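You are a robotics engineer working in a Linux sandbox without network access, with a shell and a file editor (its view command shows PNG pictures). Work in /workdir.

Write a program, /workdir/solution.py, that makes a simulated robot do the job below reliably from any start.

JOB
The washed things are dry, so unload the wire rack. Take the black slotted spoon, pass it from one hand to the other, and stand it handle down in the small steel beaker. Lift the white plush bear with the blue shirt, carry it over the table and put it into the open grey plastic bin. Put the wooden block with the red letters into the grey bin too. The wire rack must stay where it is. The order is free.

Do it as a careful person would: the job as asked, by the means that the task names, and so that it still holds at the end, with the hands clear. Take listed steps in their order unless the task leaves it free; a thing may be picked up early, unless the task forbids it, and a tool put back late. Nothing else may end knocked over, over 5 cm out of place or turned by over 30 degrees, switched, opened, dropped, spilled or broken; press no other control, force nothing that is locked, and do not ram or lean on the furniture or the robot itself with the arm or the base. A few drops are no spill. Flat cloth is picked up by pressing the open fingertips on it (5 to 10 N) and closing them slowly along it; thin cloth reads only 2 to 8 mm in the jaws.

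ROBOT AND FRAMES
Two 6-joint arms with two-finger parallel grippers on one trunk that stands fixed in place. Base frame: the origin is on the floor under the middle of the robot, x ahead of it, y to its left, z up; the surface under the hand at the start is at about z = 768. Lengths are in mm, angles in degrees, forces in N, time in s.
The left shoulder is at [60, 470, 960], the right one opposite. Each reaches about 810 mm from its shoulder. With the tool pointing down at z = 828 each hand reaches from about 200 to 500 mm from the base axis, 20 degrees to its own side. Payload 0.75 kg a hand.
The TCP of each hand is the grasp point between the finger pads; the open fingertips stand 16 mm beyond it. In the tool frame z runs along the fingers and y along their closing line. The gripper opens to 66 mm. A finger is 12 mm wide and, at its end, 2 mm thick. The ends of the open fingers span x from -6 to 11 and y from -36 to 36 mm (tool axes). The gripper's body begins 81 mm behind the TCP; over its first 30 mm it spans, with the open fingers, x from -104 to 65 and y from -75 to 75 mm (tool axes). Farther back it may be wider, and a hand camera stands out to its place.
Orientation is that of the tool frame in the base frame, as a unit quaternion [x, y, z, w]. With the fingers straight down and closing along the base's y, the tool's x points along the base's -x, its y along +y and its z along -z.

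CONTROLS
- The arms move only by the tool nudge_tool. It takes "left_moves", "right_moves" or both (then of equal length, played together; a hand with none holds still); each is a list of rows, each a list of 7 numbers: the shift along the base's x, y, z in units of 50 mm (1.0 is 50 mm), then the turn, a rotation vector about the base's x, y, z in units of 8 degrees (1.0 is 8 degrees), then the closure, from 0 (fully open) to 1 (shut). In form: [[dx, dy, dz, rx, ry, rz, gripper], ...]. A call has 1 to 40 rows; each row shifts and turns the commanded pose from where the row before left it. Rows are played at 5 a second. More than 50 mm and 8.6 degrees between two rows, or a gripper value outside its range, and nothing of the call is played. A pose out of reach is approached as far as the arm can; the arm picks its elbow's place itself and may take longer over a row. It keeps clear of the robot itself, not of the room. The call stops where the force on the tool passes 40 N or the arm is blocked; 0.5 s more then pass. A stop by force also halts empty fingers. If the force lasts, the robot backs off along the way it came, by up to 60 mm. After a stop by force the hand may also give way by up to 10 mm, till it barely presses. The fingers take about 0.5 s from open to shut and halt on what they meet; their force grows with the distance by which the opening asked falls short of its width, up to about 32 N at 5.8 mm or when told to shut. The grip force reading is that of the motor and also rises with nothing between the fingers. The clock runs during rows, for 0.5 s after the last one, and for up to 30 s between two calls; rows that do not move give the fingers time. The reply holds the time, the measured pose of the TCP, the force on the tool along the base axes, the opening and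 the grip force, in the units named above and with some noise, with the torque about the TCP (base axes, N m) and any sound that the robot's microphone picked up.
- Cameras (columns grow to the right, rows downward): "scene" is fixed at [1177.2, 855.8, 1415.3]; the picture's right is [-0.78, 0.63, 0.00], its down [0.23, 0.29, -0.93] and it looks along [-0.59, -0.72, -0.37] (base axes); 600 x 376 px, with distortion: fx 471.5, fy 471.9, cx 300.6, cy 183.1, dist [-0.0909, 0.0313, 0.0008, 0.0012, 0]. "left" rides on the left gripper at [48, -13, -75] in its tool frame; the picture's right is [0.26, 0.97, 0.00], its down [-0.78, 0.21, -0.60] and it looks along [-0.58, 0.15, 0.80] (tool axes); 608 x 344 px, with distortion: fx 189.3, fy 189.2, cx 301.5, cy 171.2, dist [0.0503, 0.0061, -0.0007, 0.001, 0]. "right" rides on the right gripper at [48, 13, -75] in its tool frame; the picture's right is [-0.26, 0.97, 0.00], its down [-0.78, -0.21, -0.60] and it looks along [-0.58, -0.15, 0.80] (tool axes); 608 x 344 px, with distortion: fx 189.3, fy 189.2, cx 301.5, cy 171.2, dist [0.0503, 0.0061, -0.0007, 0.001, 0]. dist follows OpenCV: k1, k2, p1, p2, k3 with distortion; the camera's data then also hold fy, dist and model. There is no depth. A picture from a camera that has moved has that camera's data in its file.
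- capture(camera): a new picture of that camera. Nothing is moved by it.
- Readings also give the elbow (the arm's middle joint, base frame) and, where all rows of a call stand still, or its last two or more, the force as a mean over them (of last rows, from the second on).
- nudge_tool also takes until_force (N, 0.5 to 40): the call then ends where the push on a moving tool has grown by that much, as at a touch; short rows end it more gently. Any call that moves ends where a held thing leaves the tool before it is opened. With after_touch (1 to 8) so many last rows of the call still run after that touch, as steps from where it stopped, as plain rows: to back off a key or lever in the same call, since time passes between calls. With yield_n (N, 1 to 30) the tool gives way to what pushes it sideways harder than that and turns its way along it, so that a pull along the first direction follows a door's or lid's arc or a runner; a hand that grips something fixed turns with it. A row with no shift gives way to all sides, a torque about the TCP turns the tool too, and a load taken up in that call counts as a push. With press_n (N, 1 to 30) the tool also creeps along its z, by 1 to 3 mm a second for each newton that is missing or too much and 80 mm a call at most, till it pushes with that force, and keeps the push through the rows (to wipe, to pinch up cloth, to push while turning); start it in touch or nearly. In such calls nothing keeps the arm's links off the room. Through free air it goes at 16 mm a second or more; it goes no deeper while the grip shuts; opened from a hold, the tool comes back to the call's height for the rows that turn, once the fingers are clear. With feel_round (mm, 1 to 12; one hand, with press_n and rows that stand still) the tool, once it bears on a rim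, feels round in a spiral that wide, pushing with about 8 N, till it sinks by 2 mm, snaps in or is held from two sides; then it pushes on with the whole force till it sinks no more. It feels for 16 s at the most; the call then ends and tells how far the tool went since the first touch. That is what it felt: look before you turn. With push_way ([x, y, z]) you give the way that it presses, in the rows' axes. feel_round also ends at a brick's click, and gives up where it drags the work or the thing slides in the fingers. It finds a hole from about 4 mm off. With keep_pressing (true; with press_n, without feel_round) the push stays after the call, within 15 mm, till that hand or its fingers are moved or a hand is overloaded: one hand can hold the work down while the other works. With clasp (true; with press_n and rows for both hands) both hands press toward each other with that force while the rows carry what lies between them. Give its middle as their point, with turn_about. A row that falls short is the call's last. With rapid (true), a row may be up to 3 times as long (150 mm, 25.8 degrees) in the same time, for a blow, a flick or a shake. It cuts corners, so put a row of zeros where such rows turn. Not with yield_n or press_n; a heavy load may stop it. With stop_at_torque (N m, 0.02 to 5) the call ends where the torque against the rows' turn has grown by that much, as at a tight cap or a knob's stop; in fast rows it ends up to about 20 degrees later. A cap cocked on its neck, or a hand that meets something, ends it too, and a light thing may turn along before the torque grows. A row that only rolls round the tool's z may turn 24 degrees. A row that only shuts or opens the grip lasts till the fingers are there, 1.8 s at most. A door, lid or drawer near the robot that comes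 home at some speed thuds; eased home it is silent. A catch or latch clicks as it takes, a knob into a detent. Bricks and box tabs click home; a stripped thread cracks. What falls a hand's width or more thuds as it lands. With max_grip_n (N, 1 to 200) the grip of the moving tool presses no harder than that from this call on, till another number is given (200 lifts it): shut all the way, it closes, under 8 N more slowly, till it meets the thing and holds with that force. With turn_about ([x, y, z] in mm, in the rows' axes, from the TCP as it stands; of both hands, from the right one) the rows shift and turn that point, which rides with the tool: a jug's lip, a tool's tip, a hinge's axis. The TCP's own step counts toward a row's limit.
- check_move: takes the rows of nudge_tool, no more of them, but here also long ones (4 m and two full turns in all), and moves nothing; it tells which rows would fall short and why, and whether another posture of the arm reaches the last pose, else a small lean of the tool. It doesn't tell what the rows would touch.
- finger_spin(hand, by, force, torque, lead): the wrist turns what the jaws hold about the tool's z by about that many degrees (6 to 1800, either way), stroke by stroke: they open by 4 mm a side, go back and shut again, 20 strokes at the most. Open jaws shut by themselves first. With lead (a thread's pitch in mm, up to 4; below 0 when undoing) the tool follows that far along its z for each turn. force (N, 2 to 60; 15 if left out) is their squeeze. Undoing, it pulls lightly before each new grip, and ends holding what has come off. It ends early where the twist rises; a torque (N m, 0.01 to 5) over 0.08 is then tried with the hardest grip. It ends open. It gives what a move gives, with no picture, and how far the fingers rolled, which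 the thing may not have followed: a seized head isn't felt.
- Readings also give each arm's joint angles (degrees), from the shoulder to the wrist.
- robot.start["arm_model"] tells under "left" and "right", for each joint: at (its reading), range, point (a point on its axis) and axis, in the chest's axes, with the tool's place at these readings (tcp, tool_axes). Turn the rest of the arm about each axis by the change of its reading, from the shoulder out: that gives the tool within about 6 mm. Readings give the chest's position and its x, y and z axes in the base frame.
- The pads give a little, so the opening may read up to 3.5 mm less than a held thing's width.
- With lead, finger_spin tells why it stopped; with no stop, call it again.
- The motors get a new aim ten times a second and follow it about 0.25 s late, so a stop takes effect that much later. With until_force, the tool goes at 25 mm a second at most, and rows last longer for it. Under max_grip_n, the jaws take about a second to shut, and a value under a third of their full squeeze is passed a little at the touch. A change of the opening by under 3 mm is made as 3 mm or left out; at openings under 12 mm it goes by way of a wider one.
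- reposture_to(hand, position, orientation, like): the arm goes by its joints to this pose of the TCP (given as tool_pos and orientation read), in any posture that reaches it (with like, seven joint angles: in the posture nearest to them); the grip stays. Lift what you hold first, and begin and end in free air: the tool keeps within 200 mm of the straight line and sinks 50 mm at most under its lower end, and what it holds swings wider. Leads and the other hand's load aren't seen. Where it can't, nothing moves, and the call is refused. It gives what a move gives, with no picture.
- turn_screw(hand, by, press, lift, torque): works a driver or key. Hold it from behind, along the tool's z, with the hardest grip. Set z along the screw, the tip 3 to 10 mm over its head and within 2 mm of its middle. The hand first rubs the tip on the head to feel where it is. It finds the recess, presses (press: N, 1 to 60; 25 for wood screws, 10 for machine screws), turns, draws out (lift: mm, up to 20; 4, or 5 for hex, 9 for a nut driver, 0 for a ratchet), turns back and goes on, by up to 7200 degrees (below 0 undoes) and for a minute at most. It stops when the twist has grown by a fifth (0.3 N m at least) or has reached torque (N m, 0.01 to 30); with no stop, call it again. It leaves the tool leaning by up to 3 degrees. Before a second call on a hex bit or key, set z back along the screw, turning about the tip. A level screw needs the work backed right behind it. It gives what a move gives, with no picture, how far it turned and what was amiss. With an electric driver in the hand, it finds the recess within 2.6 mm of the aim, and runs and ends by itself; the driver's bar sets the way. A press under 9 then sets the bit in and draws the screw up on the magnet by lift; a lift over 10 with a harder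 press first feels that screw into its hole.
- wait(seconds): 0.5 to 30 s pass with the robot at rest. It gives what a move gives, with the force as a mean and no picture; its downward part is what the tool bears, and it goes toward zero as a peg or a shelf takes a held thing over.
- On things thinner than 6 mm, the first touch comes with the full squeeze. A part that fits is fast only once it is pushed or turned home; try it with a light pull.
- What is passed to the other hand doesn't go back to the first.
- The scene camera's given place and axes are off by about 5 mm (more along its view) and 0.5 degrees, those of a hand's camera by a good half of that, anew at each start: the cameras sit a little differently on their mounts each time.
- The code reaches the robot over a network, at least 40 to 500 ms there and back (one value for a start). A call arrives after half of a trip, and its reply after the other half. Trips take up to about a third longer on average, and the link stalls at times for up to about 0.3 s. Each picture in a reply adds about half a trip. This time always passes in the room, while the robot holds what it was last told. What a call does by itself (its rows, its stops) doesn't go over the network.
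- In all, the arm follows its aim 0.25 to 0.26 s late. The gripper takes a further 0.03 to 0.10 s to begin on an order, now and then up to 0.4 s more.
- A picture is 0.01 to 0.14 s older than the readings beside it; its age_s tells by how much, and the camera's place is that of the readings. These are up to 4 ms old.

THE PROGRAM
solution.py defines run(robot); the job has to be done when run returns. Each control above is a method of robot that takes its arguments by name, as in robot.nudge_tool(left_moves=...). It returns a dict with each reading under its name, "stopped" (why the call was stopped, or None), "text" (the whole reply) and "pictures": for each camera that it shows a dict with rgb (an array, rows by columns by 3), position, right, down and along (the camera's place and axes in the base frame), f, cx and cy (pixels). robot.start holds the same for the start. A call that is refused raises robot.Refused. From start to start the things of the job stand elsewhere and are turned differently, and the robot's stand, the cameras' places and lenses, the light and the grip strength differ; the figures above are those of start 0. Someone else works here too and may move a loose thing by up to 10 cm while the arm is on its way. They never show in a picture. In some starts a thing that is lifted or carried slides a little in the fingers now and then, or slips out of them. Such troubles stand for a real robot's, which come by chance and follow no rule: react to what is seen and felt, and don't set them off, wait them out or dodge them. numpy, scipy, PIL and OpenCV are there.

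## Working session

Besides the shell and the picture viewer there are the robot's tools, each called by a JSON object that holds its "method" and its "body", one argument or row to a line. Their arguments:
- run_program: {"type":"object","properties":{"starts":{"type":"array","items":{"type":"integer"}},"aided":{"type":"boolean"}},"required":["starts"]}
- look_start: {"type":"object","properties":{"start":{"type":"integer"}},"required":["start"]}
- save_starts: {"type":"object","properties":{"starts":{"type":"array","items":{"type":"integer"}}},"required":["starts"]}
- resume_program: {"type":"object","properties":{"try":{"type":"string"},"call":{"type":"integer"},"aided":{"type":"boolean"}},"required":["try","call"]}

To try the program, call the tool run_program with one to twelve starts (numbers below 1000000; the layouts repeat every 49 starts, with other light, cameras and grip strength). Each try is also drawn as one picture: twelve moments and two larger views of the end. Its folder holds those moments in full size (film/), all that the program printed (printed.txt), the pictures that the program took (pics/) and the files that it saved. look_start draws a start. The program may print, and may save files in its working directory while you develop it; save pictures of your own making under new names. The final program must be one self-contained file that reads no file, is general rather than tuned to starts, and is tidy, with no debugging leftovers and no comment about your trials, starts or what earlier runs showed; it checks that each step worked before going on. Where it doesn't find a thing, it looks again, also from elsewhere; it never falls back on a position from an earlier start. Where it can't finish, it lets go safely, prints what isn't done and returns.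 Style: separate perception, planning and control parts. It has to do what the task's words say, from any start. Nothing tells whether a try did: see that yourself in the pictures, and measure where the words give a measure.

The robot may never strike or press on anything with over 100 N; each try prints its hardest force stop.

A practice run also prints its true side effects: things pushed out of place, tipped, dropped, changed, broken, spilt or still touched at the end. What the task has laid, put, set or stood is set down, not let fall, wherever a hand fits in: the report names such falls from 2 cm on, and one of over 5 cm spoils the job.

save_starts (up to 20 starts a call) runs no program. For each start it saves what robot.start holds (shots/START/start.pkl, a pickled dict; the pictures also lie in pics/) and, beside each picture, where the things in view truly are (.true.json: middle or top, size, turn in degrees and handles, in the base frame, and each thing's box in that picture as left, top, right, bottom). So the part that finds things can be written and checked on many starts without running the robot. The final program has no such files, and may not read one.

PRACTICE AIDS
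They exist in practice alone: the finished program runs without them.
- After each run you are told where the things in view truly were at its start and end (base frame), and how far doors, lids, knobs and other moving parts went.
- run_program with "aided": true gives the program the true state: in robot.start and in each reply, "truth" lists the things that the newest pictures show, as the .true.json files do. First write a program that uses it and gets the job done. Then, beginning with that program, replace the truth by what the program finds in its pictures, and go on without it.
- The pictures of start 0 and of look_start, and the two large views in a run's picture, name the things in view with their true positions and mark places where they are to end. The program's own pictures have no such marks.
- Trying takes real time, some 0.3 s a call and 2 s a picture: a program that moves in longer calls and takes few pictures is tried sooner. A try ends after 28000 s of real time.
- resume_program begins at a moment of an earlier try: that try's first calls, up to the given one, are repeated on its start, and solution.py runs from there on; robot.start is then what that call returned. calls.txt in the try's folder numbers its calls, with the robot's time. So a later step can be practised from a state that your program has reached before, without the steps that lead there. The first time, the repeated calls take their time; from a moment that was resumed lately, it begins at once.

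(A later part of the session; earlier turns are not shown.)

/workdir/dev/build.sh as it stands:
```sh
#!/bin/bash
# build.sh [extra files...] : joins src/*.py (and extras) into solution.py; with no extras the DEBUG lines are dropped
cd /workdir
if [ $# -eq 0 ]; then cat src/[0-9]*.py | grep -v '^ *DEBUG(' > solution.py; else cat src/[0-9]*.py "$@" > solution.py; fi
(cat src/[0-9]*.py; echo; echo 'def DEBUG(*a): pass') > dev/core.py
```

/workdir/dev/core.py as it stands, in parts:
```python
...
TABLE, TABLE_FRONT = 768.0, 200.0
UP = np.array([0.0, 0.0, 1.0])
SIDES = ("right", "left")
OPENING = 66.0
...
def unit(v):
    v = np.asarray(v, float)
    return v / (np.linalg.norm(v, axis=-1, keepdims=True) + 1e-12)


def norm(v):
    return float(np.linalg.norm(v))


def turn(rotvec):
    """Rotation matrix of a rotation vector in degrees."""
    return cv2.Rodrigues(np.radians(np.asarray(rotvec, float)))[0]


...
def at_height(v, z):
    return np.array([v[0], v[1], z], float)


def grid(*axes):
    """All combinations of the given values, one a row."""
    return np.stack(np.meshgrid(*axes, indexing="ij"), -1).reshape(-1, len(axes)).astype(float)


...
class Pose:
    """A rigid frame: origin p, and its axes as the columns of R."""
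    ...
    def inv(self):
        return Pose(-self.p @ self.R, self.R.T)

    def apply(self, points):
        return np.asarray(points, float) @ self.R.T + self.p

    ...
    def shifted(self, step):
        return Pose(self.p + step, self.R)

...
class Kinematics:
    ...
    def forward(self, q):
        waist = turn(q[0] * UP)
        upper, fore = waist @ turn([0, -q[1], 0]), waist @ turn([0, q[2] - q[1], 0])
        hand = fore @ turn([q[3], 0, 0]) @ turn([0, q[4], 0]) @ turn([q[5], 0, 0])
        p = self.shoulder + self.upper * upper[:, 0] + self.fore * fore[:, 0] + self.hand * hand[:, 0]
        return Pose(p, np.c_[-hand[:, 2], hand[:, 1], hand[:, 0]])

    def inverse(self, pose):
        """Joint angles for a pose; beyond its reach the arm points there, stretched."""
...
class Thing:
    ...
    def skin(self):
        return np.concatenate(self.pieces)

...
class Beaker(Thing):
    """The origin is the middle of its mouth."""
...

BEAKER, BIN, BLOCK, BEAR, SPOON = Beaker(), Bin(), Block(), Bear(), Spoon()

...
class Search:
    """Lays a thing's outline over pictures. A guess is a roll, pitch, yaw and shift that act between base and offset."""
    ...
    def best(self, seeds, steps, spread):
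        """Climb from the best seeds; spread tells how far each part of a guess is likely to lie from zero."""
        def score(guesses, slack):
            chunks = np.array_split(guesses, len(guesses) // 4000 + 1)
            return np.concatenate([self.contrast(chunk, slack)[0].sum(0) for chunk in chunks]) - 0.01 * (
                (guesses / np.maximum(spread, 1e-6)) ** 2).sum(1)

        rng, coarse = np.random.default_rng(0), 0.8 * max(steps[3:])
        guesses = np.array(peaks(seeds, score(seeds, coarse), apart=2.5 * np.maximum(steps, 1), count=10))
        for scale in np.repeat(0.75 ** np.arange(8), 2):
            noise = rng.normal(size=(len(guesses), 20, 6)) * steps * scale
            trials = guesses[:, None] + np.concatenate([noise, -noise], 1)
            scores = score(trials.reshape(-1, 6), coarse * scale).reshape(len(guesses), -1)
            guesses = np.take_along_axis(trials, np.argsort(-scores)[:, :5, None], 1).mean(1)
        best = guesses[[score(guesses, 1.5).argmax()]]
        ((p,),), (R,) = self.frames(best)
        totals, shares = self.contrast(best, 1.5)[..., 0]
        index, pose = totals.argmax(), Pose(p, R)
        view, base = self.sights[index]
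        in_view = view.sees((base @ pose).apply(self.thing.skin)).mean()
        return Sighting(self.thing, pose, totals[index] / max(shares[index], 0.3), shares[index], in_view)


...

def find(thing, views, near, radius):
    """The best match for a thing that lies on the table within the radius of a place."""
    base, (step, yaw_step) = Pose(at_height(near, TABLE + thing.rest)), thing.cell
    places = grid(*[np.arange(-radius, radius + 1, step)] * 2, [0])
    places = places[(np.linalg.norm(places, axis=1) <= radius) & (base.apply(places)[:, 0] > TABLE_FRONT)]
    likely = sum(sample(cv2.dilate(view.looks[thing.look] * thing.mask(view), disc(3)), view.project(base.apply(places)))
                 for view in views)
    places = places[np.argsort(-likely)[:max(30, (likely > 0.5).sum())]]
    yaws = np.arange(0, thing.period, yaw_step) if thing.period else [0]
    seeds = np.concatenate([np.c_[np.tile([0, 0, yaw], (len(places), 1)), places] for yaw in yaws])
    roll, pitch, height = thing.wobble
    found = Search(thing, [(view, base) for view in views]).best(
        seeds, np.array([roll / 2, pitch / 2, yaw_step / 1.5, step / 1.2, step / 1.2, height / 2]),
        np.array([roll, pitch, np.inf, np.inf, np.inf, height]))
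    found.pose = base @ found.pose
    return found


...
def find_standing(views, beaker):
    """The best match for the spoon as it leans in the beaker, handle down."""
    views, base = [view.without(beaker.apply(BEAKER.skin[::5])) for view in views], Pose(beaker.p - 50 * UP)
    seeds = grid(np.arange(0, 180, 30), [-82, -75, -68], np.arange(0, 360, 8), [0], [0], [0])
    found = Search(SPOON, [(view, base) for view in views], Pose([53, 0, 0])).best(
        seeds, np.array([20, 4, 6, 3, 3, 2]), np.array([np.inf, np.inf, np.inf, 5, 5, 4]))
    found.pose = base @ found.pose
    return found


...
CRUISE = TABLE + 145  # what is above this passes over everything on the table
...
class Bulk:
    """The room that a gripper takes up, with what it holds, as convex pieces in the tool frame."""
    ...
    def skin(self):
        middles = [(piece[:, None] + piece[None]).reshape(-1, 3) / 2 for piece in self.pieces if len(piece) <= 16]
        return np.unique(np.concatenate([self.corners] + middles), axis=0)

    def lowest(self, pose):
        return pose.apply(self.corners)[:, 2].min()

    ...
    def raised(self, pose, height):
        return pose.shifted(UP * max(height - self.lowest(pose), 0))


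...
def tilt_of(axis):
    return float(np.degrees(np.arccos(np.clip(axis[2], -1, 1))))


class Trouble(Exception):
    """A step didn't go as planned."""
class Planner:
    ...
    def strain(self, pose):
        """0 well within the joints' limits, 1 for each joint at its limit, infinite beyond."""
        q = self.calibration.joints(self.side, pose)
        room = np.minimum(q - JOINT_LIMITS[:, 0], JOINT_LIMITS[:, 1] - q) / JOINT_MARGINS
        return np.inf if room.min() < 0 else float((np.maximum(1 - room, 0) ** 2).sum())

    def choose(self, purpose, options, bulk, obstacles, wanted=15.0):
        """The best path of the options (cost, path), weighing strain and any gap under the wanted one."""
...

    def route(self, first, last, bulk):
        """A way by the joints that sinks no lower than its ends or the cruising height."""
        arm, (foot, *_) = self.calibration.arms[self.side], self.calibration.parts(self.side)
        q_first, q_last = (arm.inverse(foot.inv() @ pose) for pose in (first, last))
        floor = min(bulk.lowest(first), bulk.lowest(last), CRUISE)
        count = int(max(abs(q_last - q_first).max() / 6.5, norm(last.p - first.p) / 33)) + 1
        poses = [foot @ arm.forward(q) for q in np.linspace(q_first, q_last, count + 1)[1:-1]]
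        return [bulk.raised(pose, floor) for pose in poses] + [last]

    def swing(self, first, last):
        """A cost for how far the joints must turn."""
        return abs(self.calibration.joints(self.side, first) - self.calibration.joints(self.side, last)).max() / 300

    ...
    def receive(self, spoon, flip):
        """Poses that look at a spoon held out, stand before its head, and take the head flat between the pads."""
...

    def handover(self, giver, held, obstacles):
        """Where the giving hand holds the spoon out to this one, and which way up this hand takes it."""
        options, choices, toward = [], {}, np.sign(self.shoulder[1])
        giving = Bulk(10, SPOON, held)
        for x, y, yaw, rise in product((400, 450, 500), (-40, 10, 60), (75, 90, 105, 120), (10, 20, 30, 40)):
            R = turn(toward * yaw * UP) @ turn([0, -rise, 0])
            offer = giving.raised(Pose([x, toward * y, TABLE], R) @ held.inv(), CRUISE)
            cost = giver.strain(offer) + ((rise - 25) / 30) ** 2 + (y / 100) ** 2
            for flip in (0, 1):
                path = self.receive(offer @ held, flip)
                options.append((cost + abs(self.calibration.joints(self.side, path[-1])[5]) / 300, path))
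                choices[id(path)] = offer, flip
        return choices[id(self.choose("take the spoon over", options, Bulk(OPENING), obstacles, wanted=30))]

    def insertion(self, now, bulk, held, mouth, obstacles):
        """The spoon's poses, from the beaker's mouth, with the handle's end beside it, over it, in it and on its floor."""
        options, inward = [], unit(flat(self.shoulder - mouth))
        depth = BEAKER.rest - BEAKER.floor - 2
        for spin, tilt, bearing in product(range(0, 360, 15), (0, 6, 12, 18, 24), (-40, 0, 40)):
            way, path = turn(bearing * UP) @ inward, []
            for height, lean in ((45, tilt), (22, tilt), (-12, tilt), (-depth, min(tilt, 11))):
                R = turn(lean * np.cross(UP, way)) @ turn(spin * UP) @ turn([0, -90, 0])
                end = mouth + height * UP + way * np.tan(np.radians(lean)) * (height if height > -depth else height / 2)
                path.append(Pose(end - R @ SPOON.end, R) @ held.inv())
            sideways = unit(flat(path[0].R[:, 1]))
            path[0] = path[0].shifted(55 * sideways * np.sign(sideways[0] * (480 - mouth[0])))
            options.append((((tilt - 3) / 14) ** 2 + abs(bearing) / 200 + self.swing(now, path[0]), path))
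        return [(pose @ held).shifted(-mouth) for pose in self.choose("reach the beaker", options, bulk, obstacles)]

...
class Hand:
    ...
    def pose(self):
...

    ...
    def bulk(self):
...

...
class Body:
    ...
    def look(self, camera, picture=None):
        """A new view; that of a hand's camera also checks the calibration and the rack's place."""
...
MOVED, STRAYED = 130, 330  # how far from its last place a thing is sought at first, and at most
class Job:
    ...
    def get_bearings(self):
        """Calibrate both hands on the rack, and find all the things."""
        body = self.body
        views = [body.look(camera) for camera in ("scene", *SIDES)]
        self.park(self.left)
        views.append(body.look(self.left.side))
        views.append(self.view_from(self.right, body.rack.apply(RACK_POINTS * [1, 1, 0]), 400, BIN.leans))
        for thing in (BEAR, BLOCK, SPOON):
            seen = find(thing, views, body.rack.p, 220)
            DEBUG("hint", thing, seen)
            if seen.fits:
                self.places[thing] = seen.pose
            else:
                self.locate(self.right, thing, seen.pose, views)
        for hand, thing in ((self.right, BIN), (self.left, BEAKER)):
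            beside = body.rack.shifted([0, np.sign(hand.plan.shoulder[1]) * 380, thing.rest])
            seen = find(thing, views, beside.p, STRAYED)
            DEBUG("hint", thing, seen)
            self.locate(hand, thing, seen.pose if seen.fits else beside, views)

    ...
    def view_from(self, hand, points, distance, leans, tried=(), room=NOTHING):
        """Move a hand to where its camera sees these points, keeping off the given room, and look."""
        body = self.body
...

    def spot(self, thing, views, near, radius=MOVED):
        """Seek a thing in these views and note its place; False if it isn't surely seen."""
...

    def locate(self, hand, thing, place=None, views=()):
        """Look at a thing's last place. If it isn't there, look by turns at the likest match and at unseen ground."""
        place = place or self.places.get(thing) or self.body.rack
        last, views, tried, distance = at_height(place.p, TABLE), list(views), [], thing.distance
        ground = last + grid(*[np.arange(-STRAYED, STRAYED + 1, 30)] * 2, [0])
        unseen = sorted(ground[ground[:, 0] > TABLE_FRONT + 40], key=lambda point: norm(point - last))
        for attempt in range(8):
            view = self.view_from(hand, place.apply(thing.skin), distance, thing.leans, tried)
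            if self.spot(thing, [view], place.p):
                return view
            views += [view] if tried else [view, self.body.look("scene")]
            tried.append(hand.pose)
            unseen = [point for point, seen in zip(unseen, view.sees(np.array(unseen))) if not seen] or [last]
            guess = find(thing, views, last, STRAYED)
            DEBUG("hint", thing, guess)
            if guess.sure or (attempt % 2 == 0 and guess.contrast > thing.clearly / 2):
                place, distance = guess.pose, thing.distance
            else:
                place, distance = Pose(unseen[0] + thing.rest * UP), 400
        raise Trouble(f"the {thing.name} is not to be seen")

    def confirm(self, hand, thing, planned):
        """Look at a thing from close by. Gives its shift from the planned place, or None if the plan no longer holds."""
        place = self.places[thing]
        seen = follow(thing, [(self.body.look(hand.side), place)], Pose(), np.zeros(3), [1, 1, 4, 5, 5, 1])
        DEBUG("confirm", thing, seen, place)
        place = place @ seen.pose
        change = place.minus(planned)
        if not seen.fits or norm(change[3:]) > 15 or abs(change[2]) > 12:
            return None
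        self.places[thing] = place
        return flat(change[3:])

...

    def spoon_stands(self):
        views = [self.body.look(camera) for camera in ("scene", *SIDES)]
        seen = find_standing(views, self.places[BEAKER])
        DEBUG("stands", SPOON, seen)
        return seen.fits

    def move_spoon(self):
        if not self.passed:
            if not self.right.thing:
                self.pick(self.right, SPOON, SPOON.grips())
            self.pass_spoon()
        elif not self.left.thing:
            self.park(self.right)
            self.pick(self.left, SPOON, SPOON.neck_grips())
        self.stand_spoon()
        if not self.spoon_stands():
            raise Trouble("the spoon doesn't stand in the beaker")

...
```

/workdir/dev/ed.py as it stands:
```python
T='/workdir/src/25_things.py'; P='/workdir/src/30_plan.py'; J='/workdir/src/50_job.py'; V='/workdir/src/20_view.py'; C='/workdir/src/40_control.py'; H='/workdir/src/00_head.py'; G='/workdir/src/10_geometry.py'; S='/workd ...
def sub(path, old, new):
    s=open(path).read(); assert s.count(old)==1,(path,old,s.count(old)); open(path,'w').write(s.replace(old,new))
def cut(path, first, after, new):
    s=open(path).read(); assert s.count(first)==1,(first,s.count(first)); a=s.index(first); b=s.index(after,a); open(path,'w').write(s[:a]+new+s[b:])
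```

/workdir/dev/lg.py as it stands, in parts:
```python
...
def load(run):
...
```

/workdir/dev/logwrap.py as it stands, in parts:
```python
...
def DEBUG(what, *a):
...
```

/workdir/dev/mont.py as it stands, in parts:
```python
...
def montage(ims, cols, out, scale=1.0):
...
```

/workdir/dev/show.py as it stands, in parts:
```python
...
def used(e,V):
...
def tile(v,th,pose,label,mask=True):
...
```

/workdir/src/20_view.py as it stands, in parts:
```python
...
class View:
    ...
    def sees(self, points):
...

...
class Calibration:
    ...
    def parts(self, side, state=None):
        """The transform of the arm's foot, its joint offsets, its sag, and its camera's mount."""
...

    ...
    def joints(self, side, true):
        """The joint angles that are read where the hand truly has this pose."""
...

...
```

View /workdir/view/a.png

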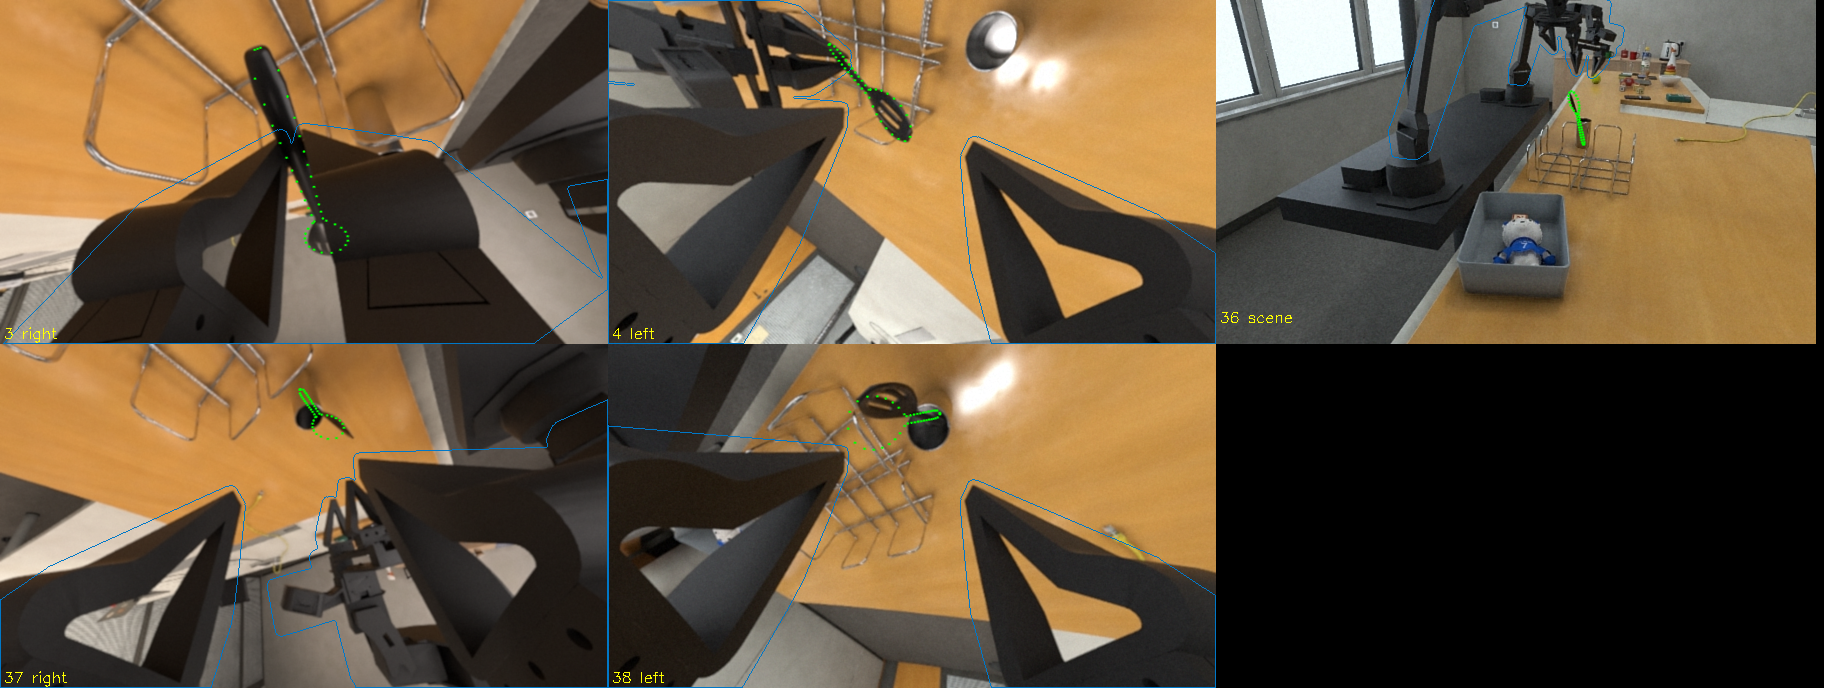

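```bash
cd /workdir; python - <<'EOF'
import sys; sys.path.insert(0,'dev')
from ed import *
cut(P,'    def route','    def swing','''    def route(self, first, last, bulk):
        """A way by the joints that stays above the cruising height, but for a steep ramp from a lower end."""
        arm, (foot, *_) = self.calibration.arms[self.side], self.calibration.parts(self.side)
        q_first, q_last = (arm.inverse(foot.inv() @ pose) for pose in (first, last))
        count = int(max(abs(q_last - q_first).max() / 6.5, norm(last.p - first.p) / 33)) + 1
        poses = [foot @ arm.forward(q) for q in np.linspace(q_first, q_last, count + 1)]
        return [bulk.raised(poses[i], min(CRUISE, bulk.lowest(first) + 30 * i, bulk.lowest(last) + 30 * (count - i)))
                for i in range(1, count)] + [last]

''')
cut(P,'''        giving = Bulk(10, SPOON, held)''','    def insertion','''        giving, taking = Bulk(10, SPOON, held), Bulk(OPENING)
        for x, y, yaw, rise, flip in product((400, 450, 500), (-40, 10, 60), (75, 90, 105, 120), (10, 20, 30, 40), (0, 1)):
            spoon = Pose([x, toward * y, TABLE], turn(toward * yaw * UP) @ turn([0, -rise, 0]))
            spoon = spoon.shifted(UP * (CRUISE - min(giving.lowest(spoon @ held.inv()),
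                                                     taking.lowest(self.receive(spoon, flip)[-1]))))
            offer, path = spoon @ held.inv(), self.receive(spoon, flip)
            spin = abs(self.calibration.joints(self.side, path[-1])[5])
            options.append((giver.strain(offer) + ((rise - 25) / 30) ** 2 + (y / 100) ** 2 + spin / 300, path))
            choices[id(path)] = offer, flip
        return choices[id(self.choose("take the spoon over", options, taking, obstacles, wanted=30))]

''')
cut(T,'''    seeds = grid(np.arange(0, 180, 30)''','''    found.pose = base @ found.pose
    return found''' if False else '''        seeds, np.array([20, 4''','''    seeds = grid(np.arange(0, 360, 45), np.arange(-84, -61, 3), np.arange(0, 360, 6), [0], [0], [0])
    found = Search(SPOON, [(view, base) for view in views], Pose([53, 0, 0])).best(
''')
sub(T,'np.array([20, 4, 6, 3, 3, 2])','np.array([20, 2, 4, 5, 5, 3])')
sub(T,'max(30, (likely > 0.5).sum())','np.clip((likely > 0.5).sum(), 30, 1000)')
cut(J,'    def locate','    def confirm','''    def locate(self, hand, thing, place=None):
        """Look at a thing's last place. If it isn't there, look by turns at the likest match and at unseen ground."""
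        place = place or self.places.get(thing) or self.body.rack
        last, tried, distance = at_height(place.p, TABLE), [], thing.distance
        ground = last + grid(*[np.arange(-STRAYED, STRAYED + 1, 30)] * 2, [0])
        unseen = sorted(ground[ground[:, 0] > TABLE_FRONT + 40], key=lambda point: norm(point - last))
        for attempt in range(8):
            view = self.view_from(hand, place.apply(thing.skin), distance, thing.leans, tried)
            if self.spot(thing, [view], place.p):
                return view
            tried.append(hand.pose)
            unseen = [point for point, seen in zip(unseen, view.sees(np.array(unseen))) if not seen] or [last]
            guess = find(thing, [view, self.body.look("scene")], last, STRAYED)
            DEBUG("hint", thing, guess)
            if guess.sure or (attempt % 2 == 0 and guess.contrast > thing.clearly / 2):
                place, distance = guess.pose, thing.distance
            else:
                place, distance = Pose(unseen[0] + thing.rest * UP), 400
        raise Trouble(f"the {thing.name} is not to be seen")

''')
sub(J,'self.locate(self.right, thing, seen.pose, views)','self.locate(self.right, thing, seen.pose)')
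sub(J,'seen.pose if seen.fits else beside, views)','seen.pose if seen.fits else beside)')
cut(J,'    def spoon_stands','    def move_spoon','''    def spoon_stands(self):
        """Look for the spoon in the beaker, if need be from several sides."""
        beaker, tried = self.places[BEAKER], []
        for _ in range(3):
            seen = find_standing([self.body.look(camera) for camera in ("scene", *SIDES)], beaker)
            DEBUG("stands", SPOON, seen)
            if seen.fits:
                return True
            tried.append(self.left.pose)
            column = beaker.apply(BEAKER.skin[::5] * [2.5, 2.5, 1] + 110 * UP)
            self.view_from(self.left, column, 280, (15, 30, 45), tried, room=column)
        return False

''')
EOF
dev/build.sh dev/logwrap.py; python dev/fake.py "range(0,2)"; cat > dev/t_st.py <<'EOF'
import sys; sys.path.insert(0,'/workdir/dev')
from show import *
ims=[]
for run in sys.argv[1:]:
    log,V=load(run); raw=pickle.load(open('/workdir/runs/%s/log.pkl'%run,'rb'))
    for e in [e for e in raw[2] if e['what']=='stands'][:1]:
        vs=used(e,V); bk=Pose(*raw[3][e['n']]['places']['beaker']); t=time.time()
        f=find_standing(vs,bk); print(run,'%.2f %.2f'%(f.contrast,f.shown),f.pose.p-bk.p,tilt_of(f.pose.R[:,0]),time.time()-t)
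        ims+=[tile(v,SPOON,f.pose,str(v.n)) for v in vs]
montage(ims[:12],3,'/workdir/view/a.png')
EOF
python dev/t_st.py 013_start2 010_start2
```

```text
0 [ 567. -461.] take 0.1/40/69 | flip1 [400.  10. 966.] | reach 0.3/40/17 | look 1.2/40/45 | cam-mouth [ -56. -320.  232.] | route gap 40 2.1s
1 [ 426. -551.] take 0.1/40/69 | flip1 [400.  10. 966.] | reach 0.3/40/15 | look 1.2/38/45 | cam-mouth [-163. -282.  232.] | route gap 26 2.6s
013_start2 0.33 0.33 [-18.8  -3.1   4.2] 17.117053477427138 0.47600388526916504
010_start2 0.36 0.32 [-23.4  22.4  -5.1] 31.10551001199849 0.4372086524963379
```

View /workdir/view/a.png

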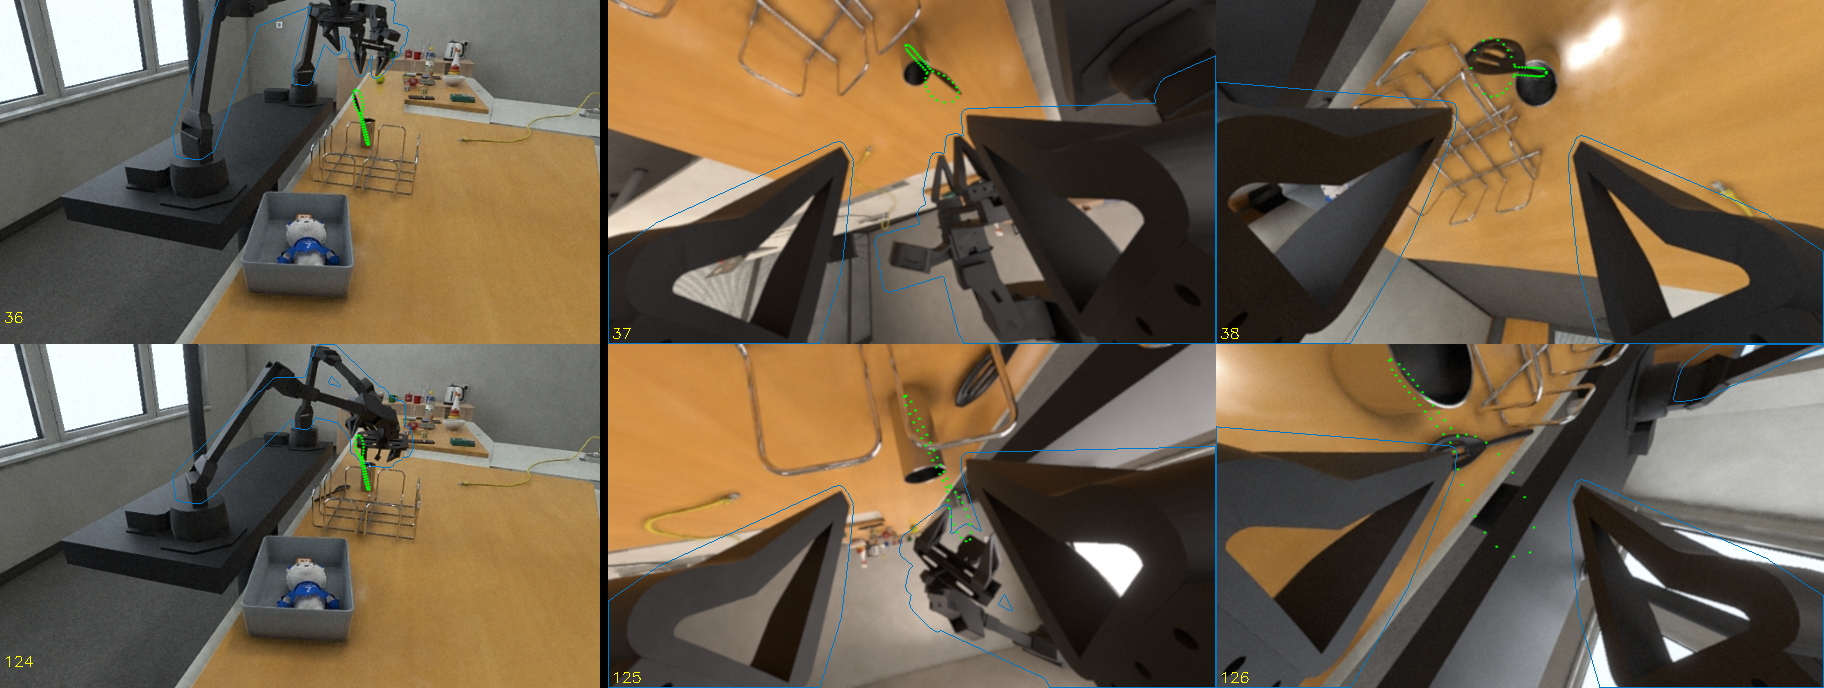

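```bash
cd /workdir; python - <<'EOF'
import sys; sys.path.insert(0,'dev')
from ed import *
sub(T,'''BEAKER, BIN, BLOCK, BEAR, SPOON = Beaker()''','''class StandingSpoon(Spoon):
    """Only its head shows over the beaker, turned any way."""
    spine = grid(np.arange(25, 100, 6), [0], [0])

    def probes(self, eye, slack):
        across = unit(np.cross(eye - self.spine, [1.0, 0, 0]))
        return [("dark", self.spine + 2 * way, self.spine + 32 * way, 1.0) for way in (across, -across)]


BEAKER, BIN, BLOCK, BEAR, SPOON = Beaker()''')
cut(T,'''        index, pose = totals.argmax()''','def find(','''        view, base = self.sights[totals.argmax()]
        return Sighting(self.thing, Pose(p, R), totals, shares, view.sees((base @ Pose(p, R)).apply(self.thing.skin)).mean())


class Sighting:
    """A thing's likeliest pose, judged in the view that shows it best; overall is the contrast in all views."""

    def __init__(self, thing, pose, totals, shares, in_view):
        self.pose, self.shown, self.in_view = pose, shares[totals.argmax()], in_view
        self.contrast, self.overall = totals.max() / max(self.shown, 0.3), totals.sum() / max(shares.sum(), 0.6)
        self.fits = self.contrast > 0.8 * thing.clearly
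        self.sure = self.contrast * min(self.shown / 0.6, 1) > thing.clearly and in_view > 0.8


''')
cut(T,'''    seeds = grid(np.arange(0, 360, 45)''','''    found.pose = base @ found.pose
    return found
''' if False else '''        seeds, np.array([20, 2''','''    seeds = grid([0], np.arange(-84, -58, 2), np.arange(0, 360, 4), [0], [0], [0])
    found = Search(StandingSpoon(), [(view, base) for view in views], Pose([53, 0, 0])).best(
''')
sub(T,'np.array([20, 2, 4, 5, 5, 3]), np.array([np.inf, np.inf, np.inf, 5, 5, 4])','np.array([0, 2, 4, 3, 3, 2]), np.array([0, np.inf, np.inf, 5, 5, 3])')
sub(J,'''            DEBUG("stands", SPOON, seen)
            if seen.fits:''','''            DEBUG("stands", SPOON, seen)
            DEBUG("overall", seen.overall)
            if seen.overall > 0.5:''')
sub('dev/t_st.py',"(f.contrast,f.shown)","(f.contrast,f.overall)")
EOF
dev/build.sh dev/logwrap.py; python dev/t_st.py 013_start2 010_start2
```

```text
013_start2 0.87 0.72 [-20.6  -2.5   0.4] 22.299755330137433 0.19415593147277832
010_start2 0.59 0.30 [-13.5  24.3  -3.3] 27.976701391081228 0.16875314712524414
```

```bash
cd /workdir; cut -c1-130 runs/009_start2/printed.txt | head -70; python - <<'EOF'
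import pickle
log=pickle.load(open('/workdir/runs/009_start2/log.pkl','rb'))[0]
t=0;out=[]
for i,(n,kw,r) in enumerate(log[:119]):
    if 't' in r and n=='nudge_tool':
        k=[k for k in kw if 'moves' in k][0]
        out.append('%d:%s%d%s=%.1f'%(i,k[0],len(kw[k]),'u' if 'until_force' in kw else '',r['t']-t))
    t=r.get('t',t)
print(' '.join(out))
EOF
```

```text
  [8 14s] spot bear c 0.67 s 1.00 v 1.00 sure [ 475.5 -159.7  802.7] err [0.6 0.6 0.7 0.4]
  [8 14s] spot block c 0.22 s 0.54 v 0.53 fits [484.1 -19.8 783.5] err [ 0.7  1.7 -1.5  2.7]
  [10 19s] spot block c 0.11 s 1.00 v 1.00 NO [482.9 -31.7 784.9] err [ -0.5 -10.3  -0.1 -21.3]
  [11 19s] hint block c 0.28 s 0.96 v 0.94 sure [484.5 -20.1 783.8] err [ 1.1  1.4 -1.2  2.1]
  [13 29s] spot block c 0.33 s 1.00 v 1.00 sure [484.4 -20.5 785.2] err [1.1 0.9 0.2 0.5]
  [13 29s] spot spoon c 0.64 s 0.61 v 0.67 fits [291.4 -79.3 778. ] err [-3.7 -0.5 -3.4  0.1]
  [15 45s] spot spoon c 0.70 s 0.94 v 1.00 sure [294.3 -79.1 775.8] err [-0.8 -0.2 -5.5  0.8]
  [15 45s] hint bin c 0.74 s 0.59 v 0.92 sure [ 334.9 -550.9  843. ] err [ 5.7 -2.   0.   1. ]
  [17 51s] spot bin c 0.75 s 0.41 v 0.85 fits [ 332.2 -551.7  843. ] err [ 3.  -2.8  0.   0.3]
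  [18 51s] hint bin c 0.72 s 0.58 v 0.92 sure [ 334.7 -551.4  843. ] err [ 5.5 -2.6  0.   1. ]
  [20 56s] spot bin c 0.94 s 0.39 v 0.83 fits [ 327.9 -554.   843. ] err [-1.3 -5.1  0.   0.5]
  [20 56s] hint bin c 0.68 s 0.58 v 0.92 sure [ 334.8 -552.1  843. ] err [ 5.6 -3.2  0.   1.2]
  [22 66s] spot bin c 0.87 s 0.70 v 0.86 sure [ 328.8 -553.4  843. ] err [-0.4 -4.6  0.   0.5]
  [22 66s] hint beaker c 0.80 s 1.00 v 0.84 sure [397.  139.4 868. ] err [-1.1  1.4  0.   0. ]
  [24 70s] spot beaker c 0.89 s 1.00 v 1.00 sure [396.7 140.9 868. ] err [-1.4  2.8  0.   0. ]
  [27 80s] spot bear c 0.77 s 1.00 v 0.99 sure [ 475.  -161.2  805.6] err [ 0.  -0.8  3.6  3.8]
  [27 80s] spot block c 0.30 s 0.84 v 0.88 sure [485.2 -21.  784.9] err [ 1.8  0.4 -0.1 -0.9]
  [27 80s] spot spoon c 0.69 s 0.81 v 1.00 sure [291.3 -78.2 776.7] err [-3.7  0.5 -4.7  0.1]
  [27 80s] take the bear right cost 0.7 gap 12 [ 35  45  82   4  38 -30] z [ 20  20 -96]
  [30 87s] confirm bear c 0.59 s 0.95 v 0.96 sure [ 477.4 -161.7  806.7] err [ 2.5 -1.4  4.7 -3.3]
  [33 91s] confirm bear c 0.66 s 0.78 v 0.84 sure [ 474.7 -161.8  807.8] err [-0.2 -1.5  5.8 -2.7]
  [34 95s] eased right [-0.2  0.3  0.2 -0.4  0.2 -0.9] F [-12.6  -9.5   4. ]
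  [35 98s] took right width 10.8 [ 5.3 -0.2 -1.4]
  [37 104s] set the bear down right cost 0.5 gap 20 [-16  68 122 -14  33  68] z [  4 -13 -99]
  [43 118s] hint bin c 0.69 s 0.53 v 0.90 sure [ 336.7 -557.2  843. ] err [ 7.5 -8.3  0.   1.1]
  [45 126s] eased right [-0.  -0.1 -0.3  0.5 -1.2 -3.7] F [0.2 0.7 9. ]
    [46] TRUTH plush toy [350.0, -580.0, 800.0] -> [353.0, -581.0, 801.0] None None
  [50 138s] spot bin c 0.86 s 0.76 v 0.89 sure [ 327.7 -553.3  843. ] err [-1.5 -4.4  0.   0.6]
  [50 138s] spot bear c 0.67 s 1.00 v 1.00 sure [ 341.3 -567.5  806.8] err [ -3.6  -2.3   4.8 -90.6]
  [53 152s] spot block c 0.44 s 1.00 v 1.00 sure [484.4 -20.1 785.1] err [1.  1.4 0.1 0.8]
  [53 152s] take the block right cost 0.9 gap 13 [  45   25   46    2   55 -138] z [ 14  21 -97]
  [55 160s] confirm block c 0.46 s 1.00 v 1.00 sure [484.5 -20.1 784.9] err [ 1.2  1.4 -0.1  1. ]
  [58 164s] confirm block c 0.70 s 1.00 v 1.00 sure [484.6 -19.9 784.1] err [ 1.2  1.6 -0.9  0.6]
    [59] stopped: stopped in row 1 (right hand): the force on the tool changed by as much as was asked; the commanded pose now lie
    [60] stopped: stopped in row 2 (right hand): the force on the tool changed by as much as was asked; the commanded pose now lie
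    [61] stopped: stopped in row 2 (right hand): the force on the tool changed by as much as was asked; the commanded pose now lie
    [62] stopped: stopped in row 2 (right hand): the force on the tool changed by as much as was asked; the commanded pose now lie
    [63] stopped: stopped in row 2 (right hand): the force on the tool changed by as much as was asked; the commanded pose now lie
  [63 171s] eased right [ 0.1 -0.3  0.  -6.5 -9.3 45.5] F [-7.1 -8.9 -0.7]
Trouble: something keeps the right hand from the block
  [68 180s] spot block c 0.33 s 1.00 v 1.00 sure [484.6 -21.1 784.8] err [ 1.2  0.4 -0.2 -0.2]
  [68 180s] spot spoon c 0.64 s 0.83 v 1.00 sure [293.5 -79.7 774.5] err [-1.5 -1.  -7.1  1. ]
  [68 180s] take the block right cost 0.9 gap 13 [  46   26   46    2   55 -137] z [ 14  20 -97]
  [71 184s] confirm block c 0.45 s 1.00 v 1.00 sure [484.3 -20.5 784.6] err [ 1.   1.  -0.4 -0.1]
  [75 189s] confirm block c 0.68 s 1.00 v 1.00 sure [484.7 -19.9 783.7] err [ 1.4  1.5 -1.3  0.6]
    [76] stopped: stopped in row 5 (right hand): the force on the tool changed by as much as was asked; the commanded pose now lie
    [77] stopped: stopped in row 2 (right hand): the force on the tool changed by as much as was asked; the commanded pose now lie
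    [78] stopped: stopped in row 3 (right hand): the force on the tool changed by as much as was asked; the commanded pose now lie
    [79] stopped: stopped in row 2 (right hand): the force on the tool changed by as much as was asked; the commanded pose now lie
    [80] stopped: stopped in row 2 (right hand): the force on the tool changed by as much as was asked; the commanded pose now lie
    [81] stopped: stopped in row 2 (right hand): the force on the tool changed by as much as was asked; the commanded pose now lie
  [81 200s] eased right [ 0.3 -0.3  0.  -1.1 -1.2  6.7] F [ 5.3  5.2 -1. ]
    [82] TRUTH letter block [482.0, -35.0, 785.0] -> [482.0, -34.0, 789.0] -88.0 13
  [82 201s] took right width 32.9 [ 2.6  0.  16.2]
  [84 207s] set the block down right cost 0.9 gap 16 [ -3  74 129  -2  35  75] z [   0    0 -100]
  [93 236s] hint bin c 0.38 s 0.72 v 0.98 fits [ 333.9 -550.8  843. ] err [ 4.8 -2.   0.   1.1]
    [95] stopped: stopped in row 6 (right hand): the force on the tool changed by as much as was asked; the commanded pose now lie
    [96] stopped: stopped in row 2 (right hand): the force on the tool changed by as much as was asked; the commanded pose now lie
    [97] stopped: stopped in row 2 (right hand): the force on the tool changed by as much as was asked; the commanded pose now lie
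    [98] stopped: stopped in row 2 (right hand): the force on the tool changed by as much as was asked; the commanded pose now lie
    [99] stopped: stopped in row 2 (right hand): the force on the tool changed by as much as was asked; the commanded pose now lie
  [99 248s] eased right [ 0.1 -1.2  0.1  3.6 -1.1  6.2] F [-4.   1.3  0.4]
  [104 260s] spot bin c 0.87 s 0.76 v 0.89 sure [ 329.9 -552.6  843. ] err [ 0.7 -3.7  0.   0.8]
  [104 260s] spot block c 0.09 s 0.59 v 0.75 NO [ 222.3 -378.4  785. ] err [-91.3  92.2  -4.  -14.9]
  [106 264s] spot block c 0.51 s 1.00 v 1.00 sure [ 316.  -472.9  784.8] err [ 2.5 -2.3 -4.2 -0.5]
  [109 275s] spot spoon c 0.60 s 0.81 v 1.00 sure [292.3 -79.  779.1] err [-2.7 -0.3 -2.4  0.6]
  [109 275s] spot beaker c 0.94 s 1.00 v 1.00 sure [396.1 137.1 868. ] err [-2.1 -0.9  0.   0. ]
  [109 275s] take the spoon right cost 0.1 gap 14 [  51   38   70    5   64 -138] z [-14  -1 -99]
  [111 283s] confirm spoon c 0.59 s 0.94 v 1.00 fits [295.8 -78.5 779. ] err [ 0.8  0.3 -2.5  0.3]
  [114 286s] confirm spoon c 0.55 s 1.00 v 1.00 fits [294.4 -77.8 778.9] err [-0.6  1.  -2.6  0.5]
5:l29=9.4 7:r12=4.1 9:r11=5.7 12:r29=10.1 14:r7=16.0 16:r15=6.0 19:r8=5.1 21:r33=10.0 23:l7=3.1 25:l7=2.8 26:r35=7.9 28:r19=5.6 29:r3=1.4 31:r4=2.2 32:r3=1.3 34:r7u=4.4 35:r3=2.9 36:r16=4.0 37:r4=1.6 38:r37=8.2 39:l29=6.7 44:r6=4.5 45:r7u=3.1 46:r3=2.5 47:r9=2.5 48:r3=1.4 49:r23=5.5 51:l29=7.4 52:r30=7.0 54:r30=7.5 56:r5=2.4 57:r2=1.2 59:r7u=1.9 60:r6u=1.5 61:r6u=1.4 62:r6u=1.4 63:r6u=1.3 64:r3=1.9 65:r12=3.3 66:r3=1.3 67:r7=2.3 69:r5=2.8 70:r3=1.3 72:r5=2.5 73:r4=1.5 74:r2=1.2 76:r7u=3.3 77:r3u=1.5 78:r3u=1.7 79:r2u=1.4 80:r2u=1.3 81:r2u=1.4 82:r3=1.5 83:r17=4.7 84:r3=1.4 85:r40=9.4 86:r40=8.8 87:r7=2.2 88:r3=1.3 89:l29=6.7 94:r6=4.4 95:r7u=2.9 96:r2u=1.4 97:r2u=1.4 98:r2u=1.3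 99:r2u=1.4 100:r3=1.6 101:r8=2.3 102:r3=1.6 103:r26=6.1 105:r9=3.5 107:l29=7.1 108:r19=4.7 110:r28=7.3 112:r5=2.4 113:r2=1.2 115:r7u=3.8 116:r3=1.7 117:r17=4.3 118:r4=1.5
```

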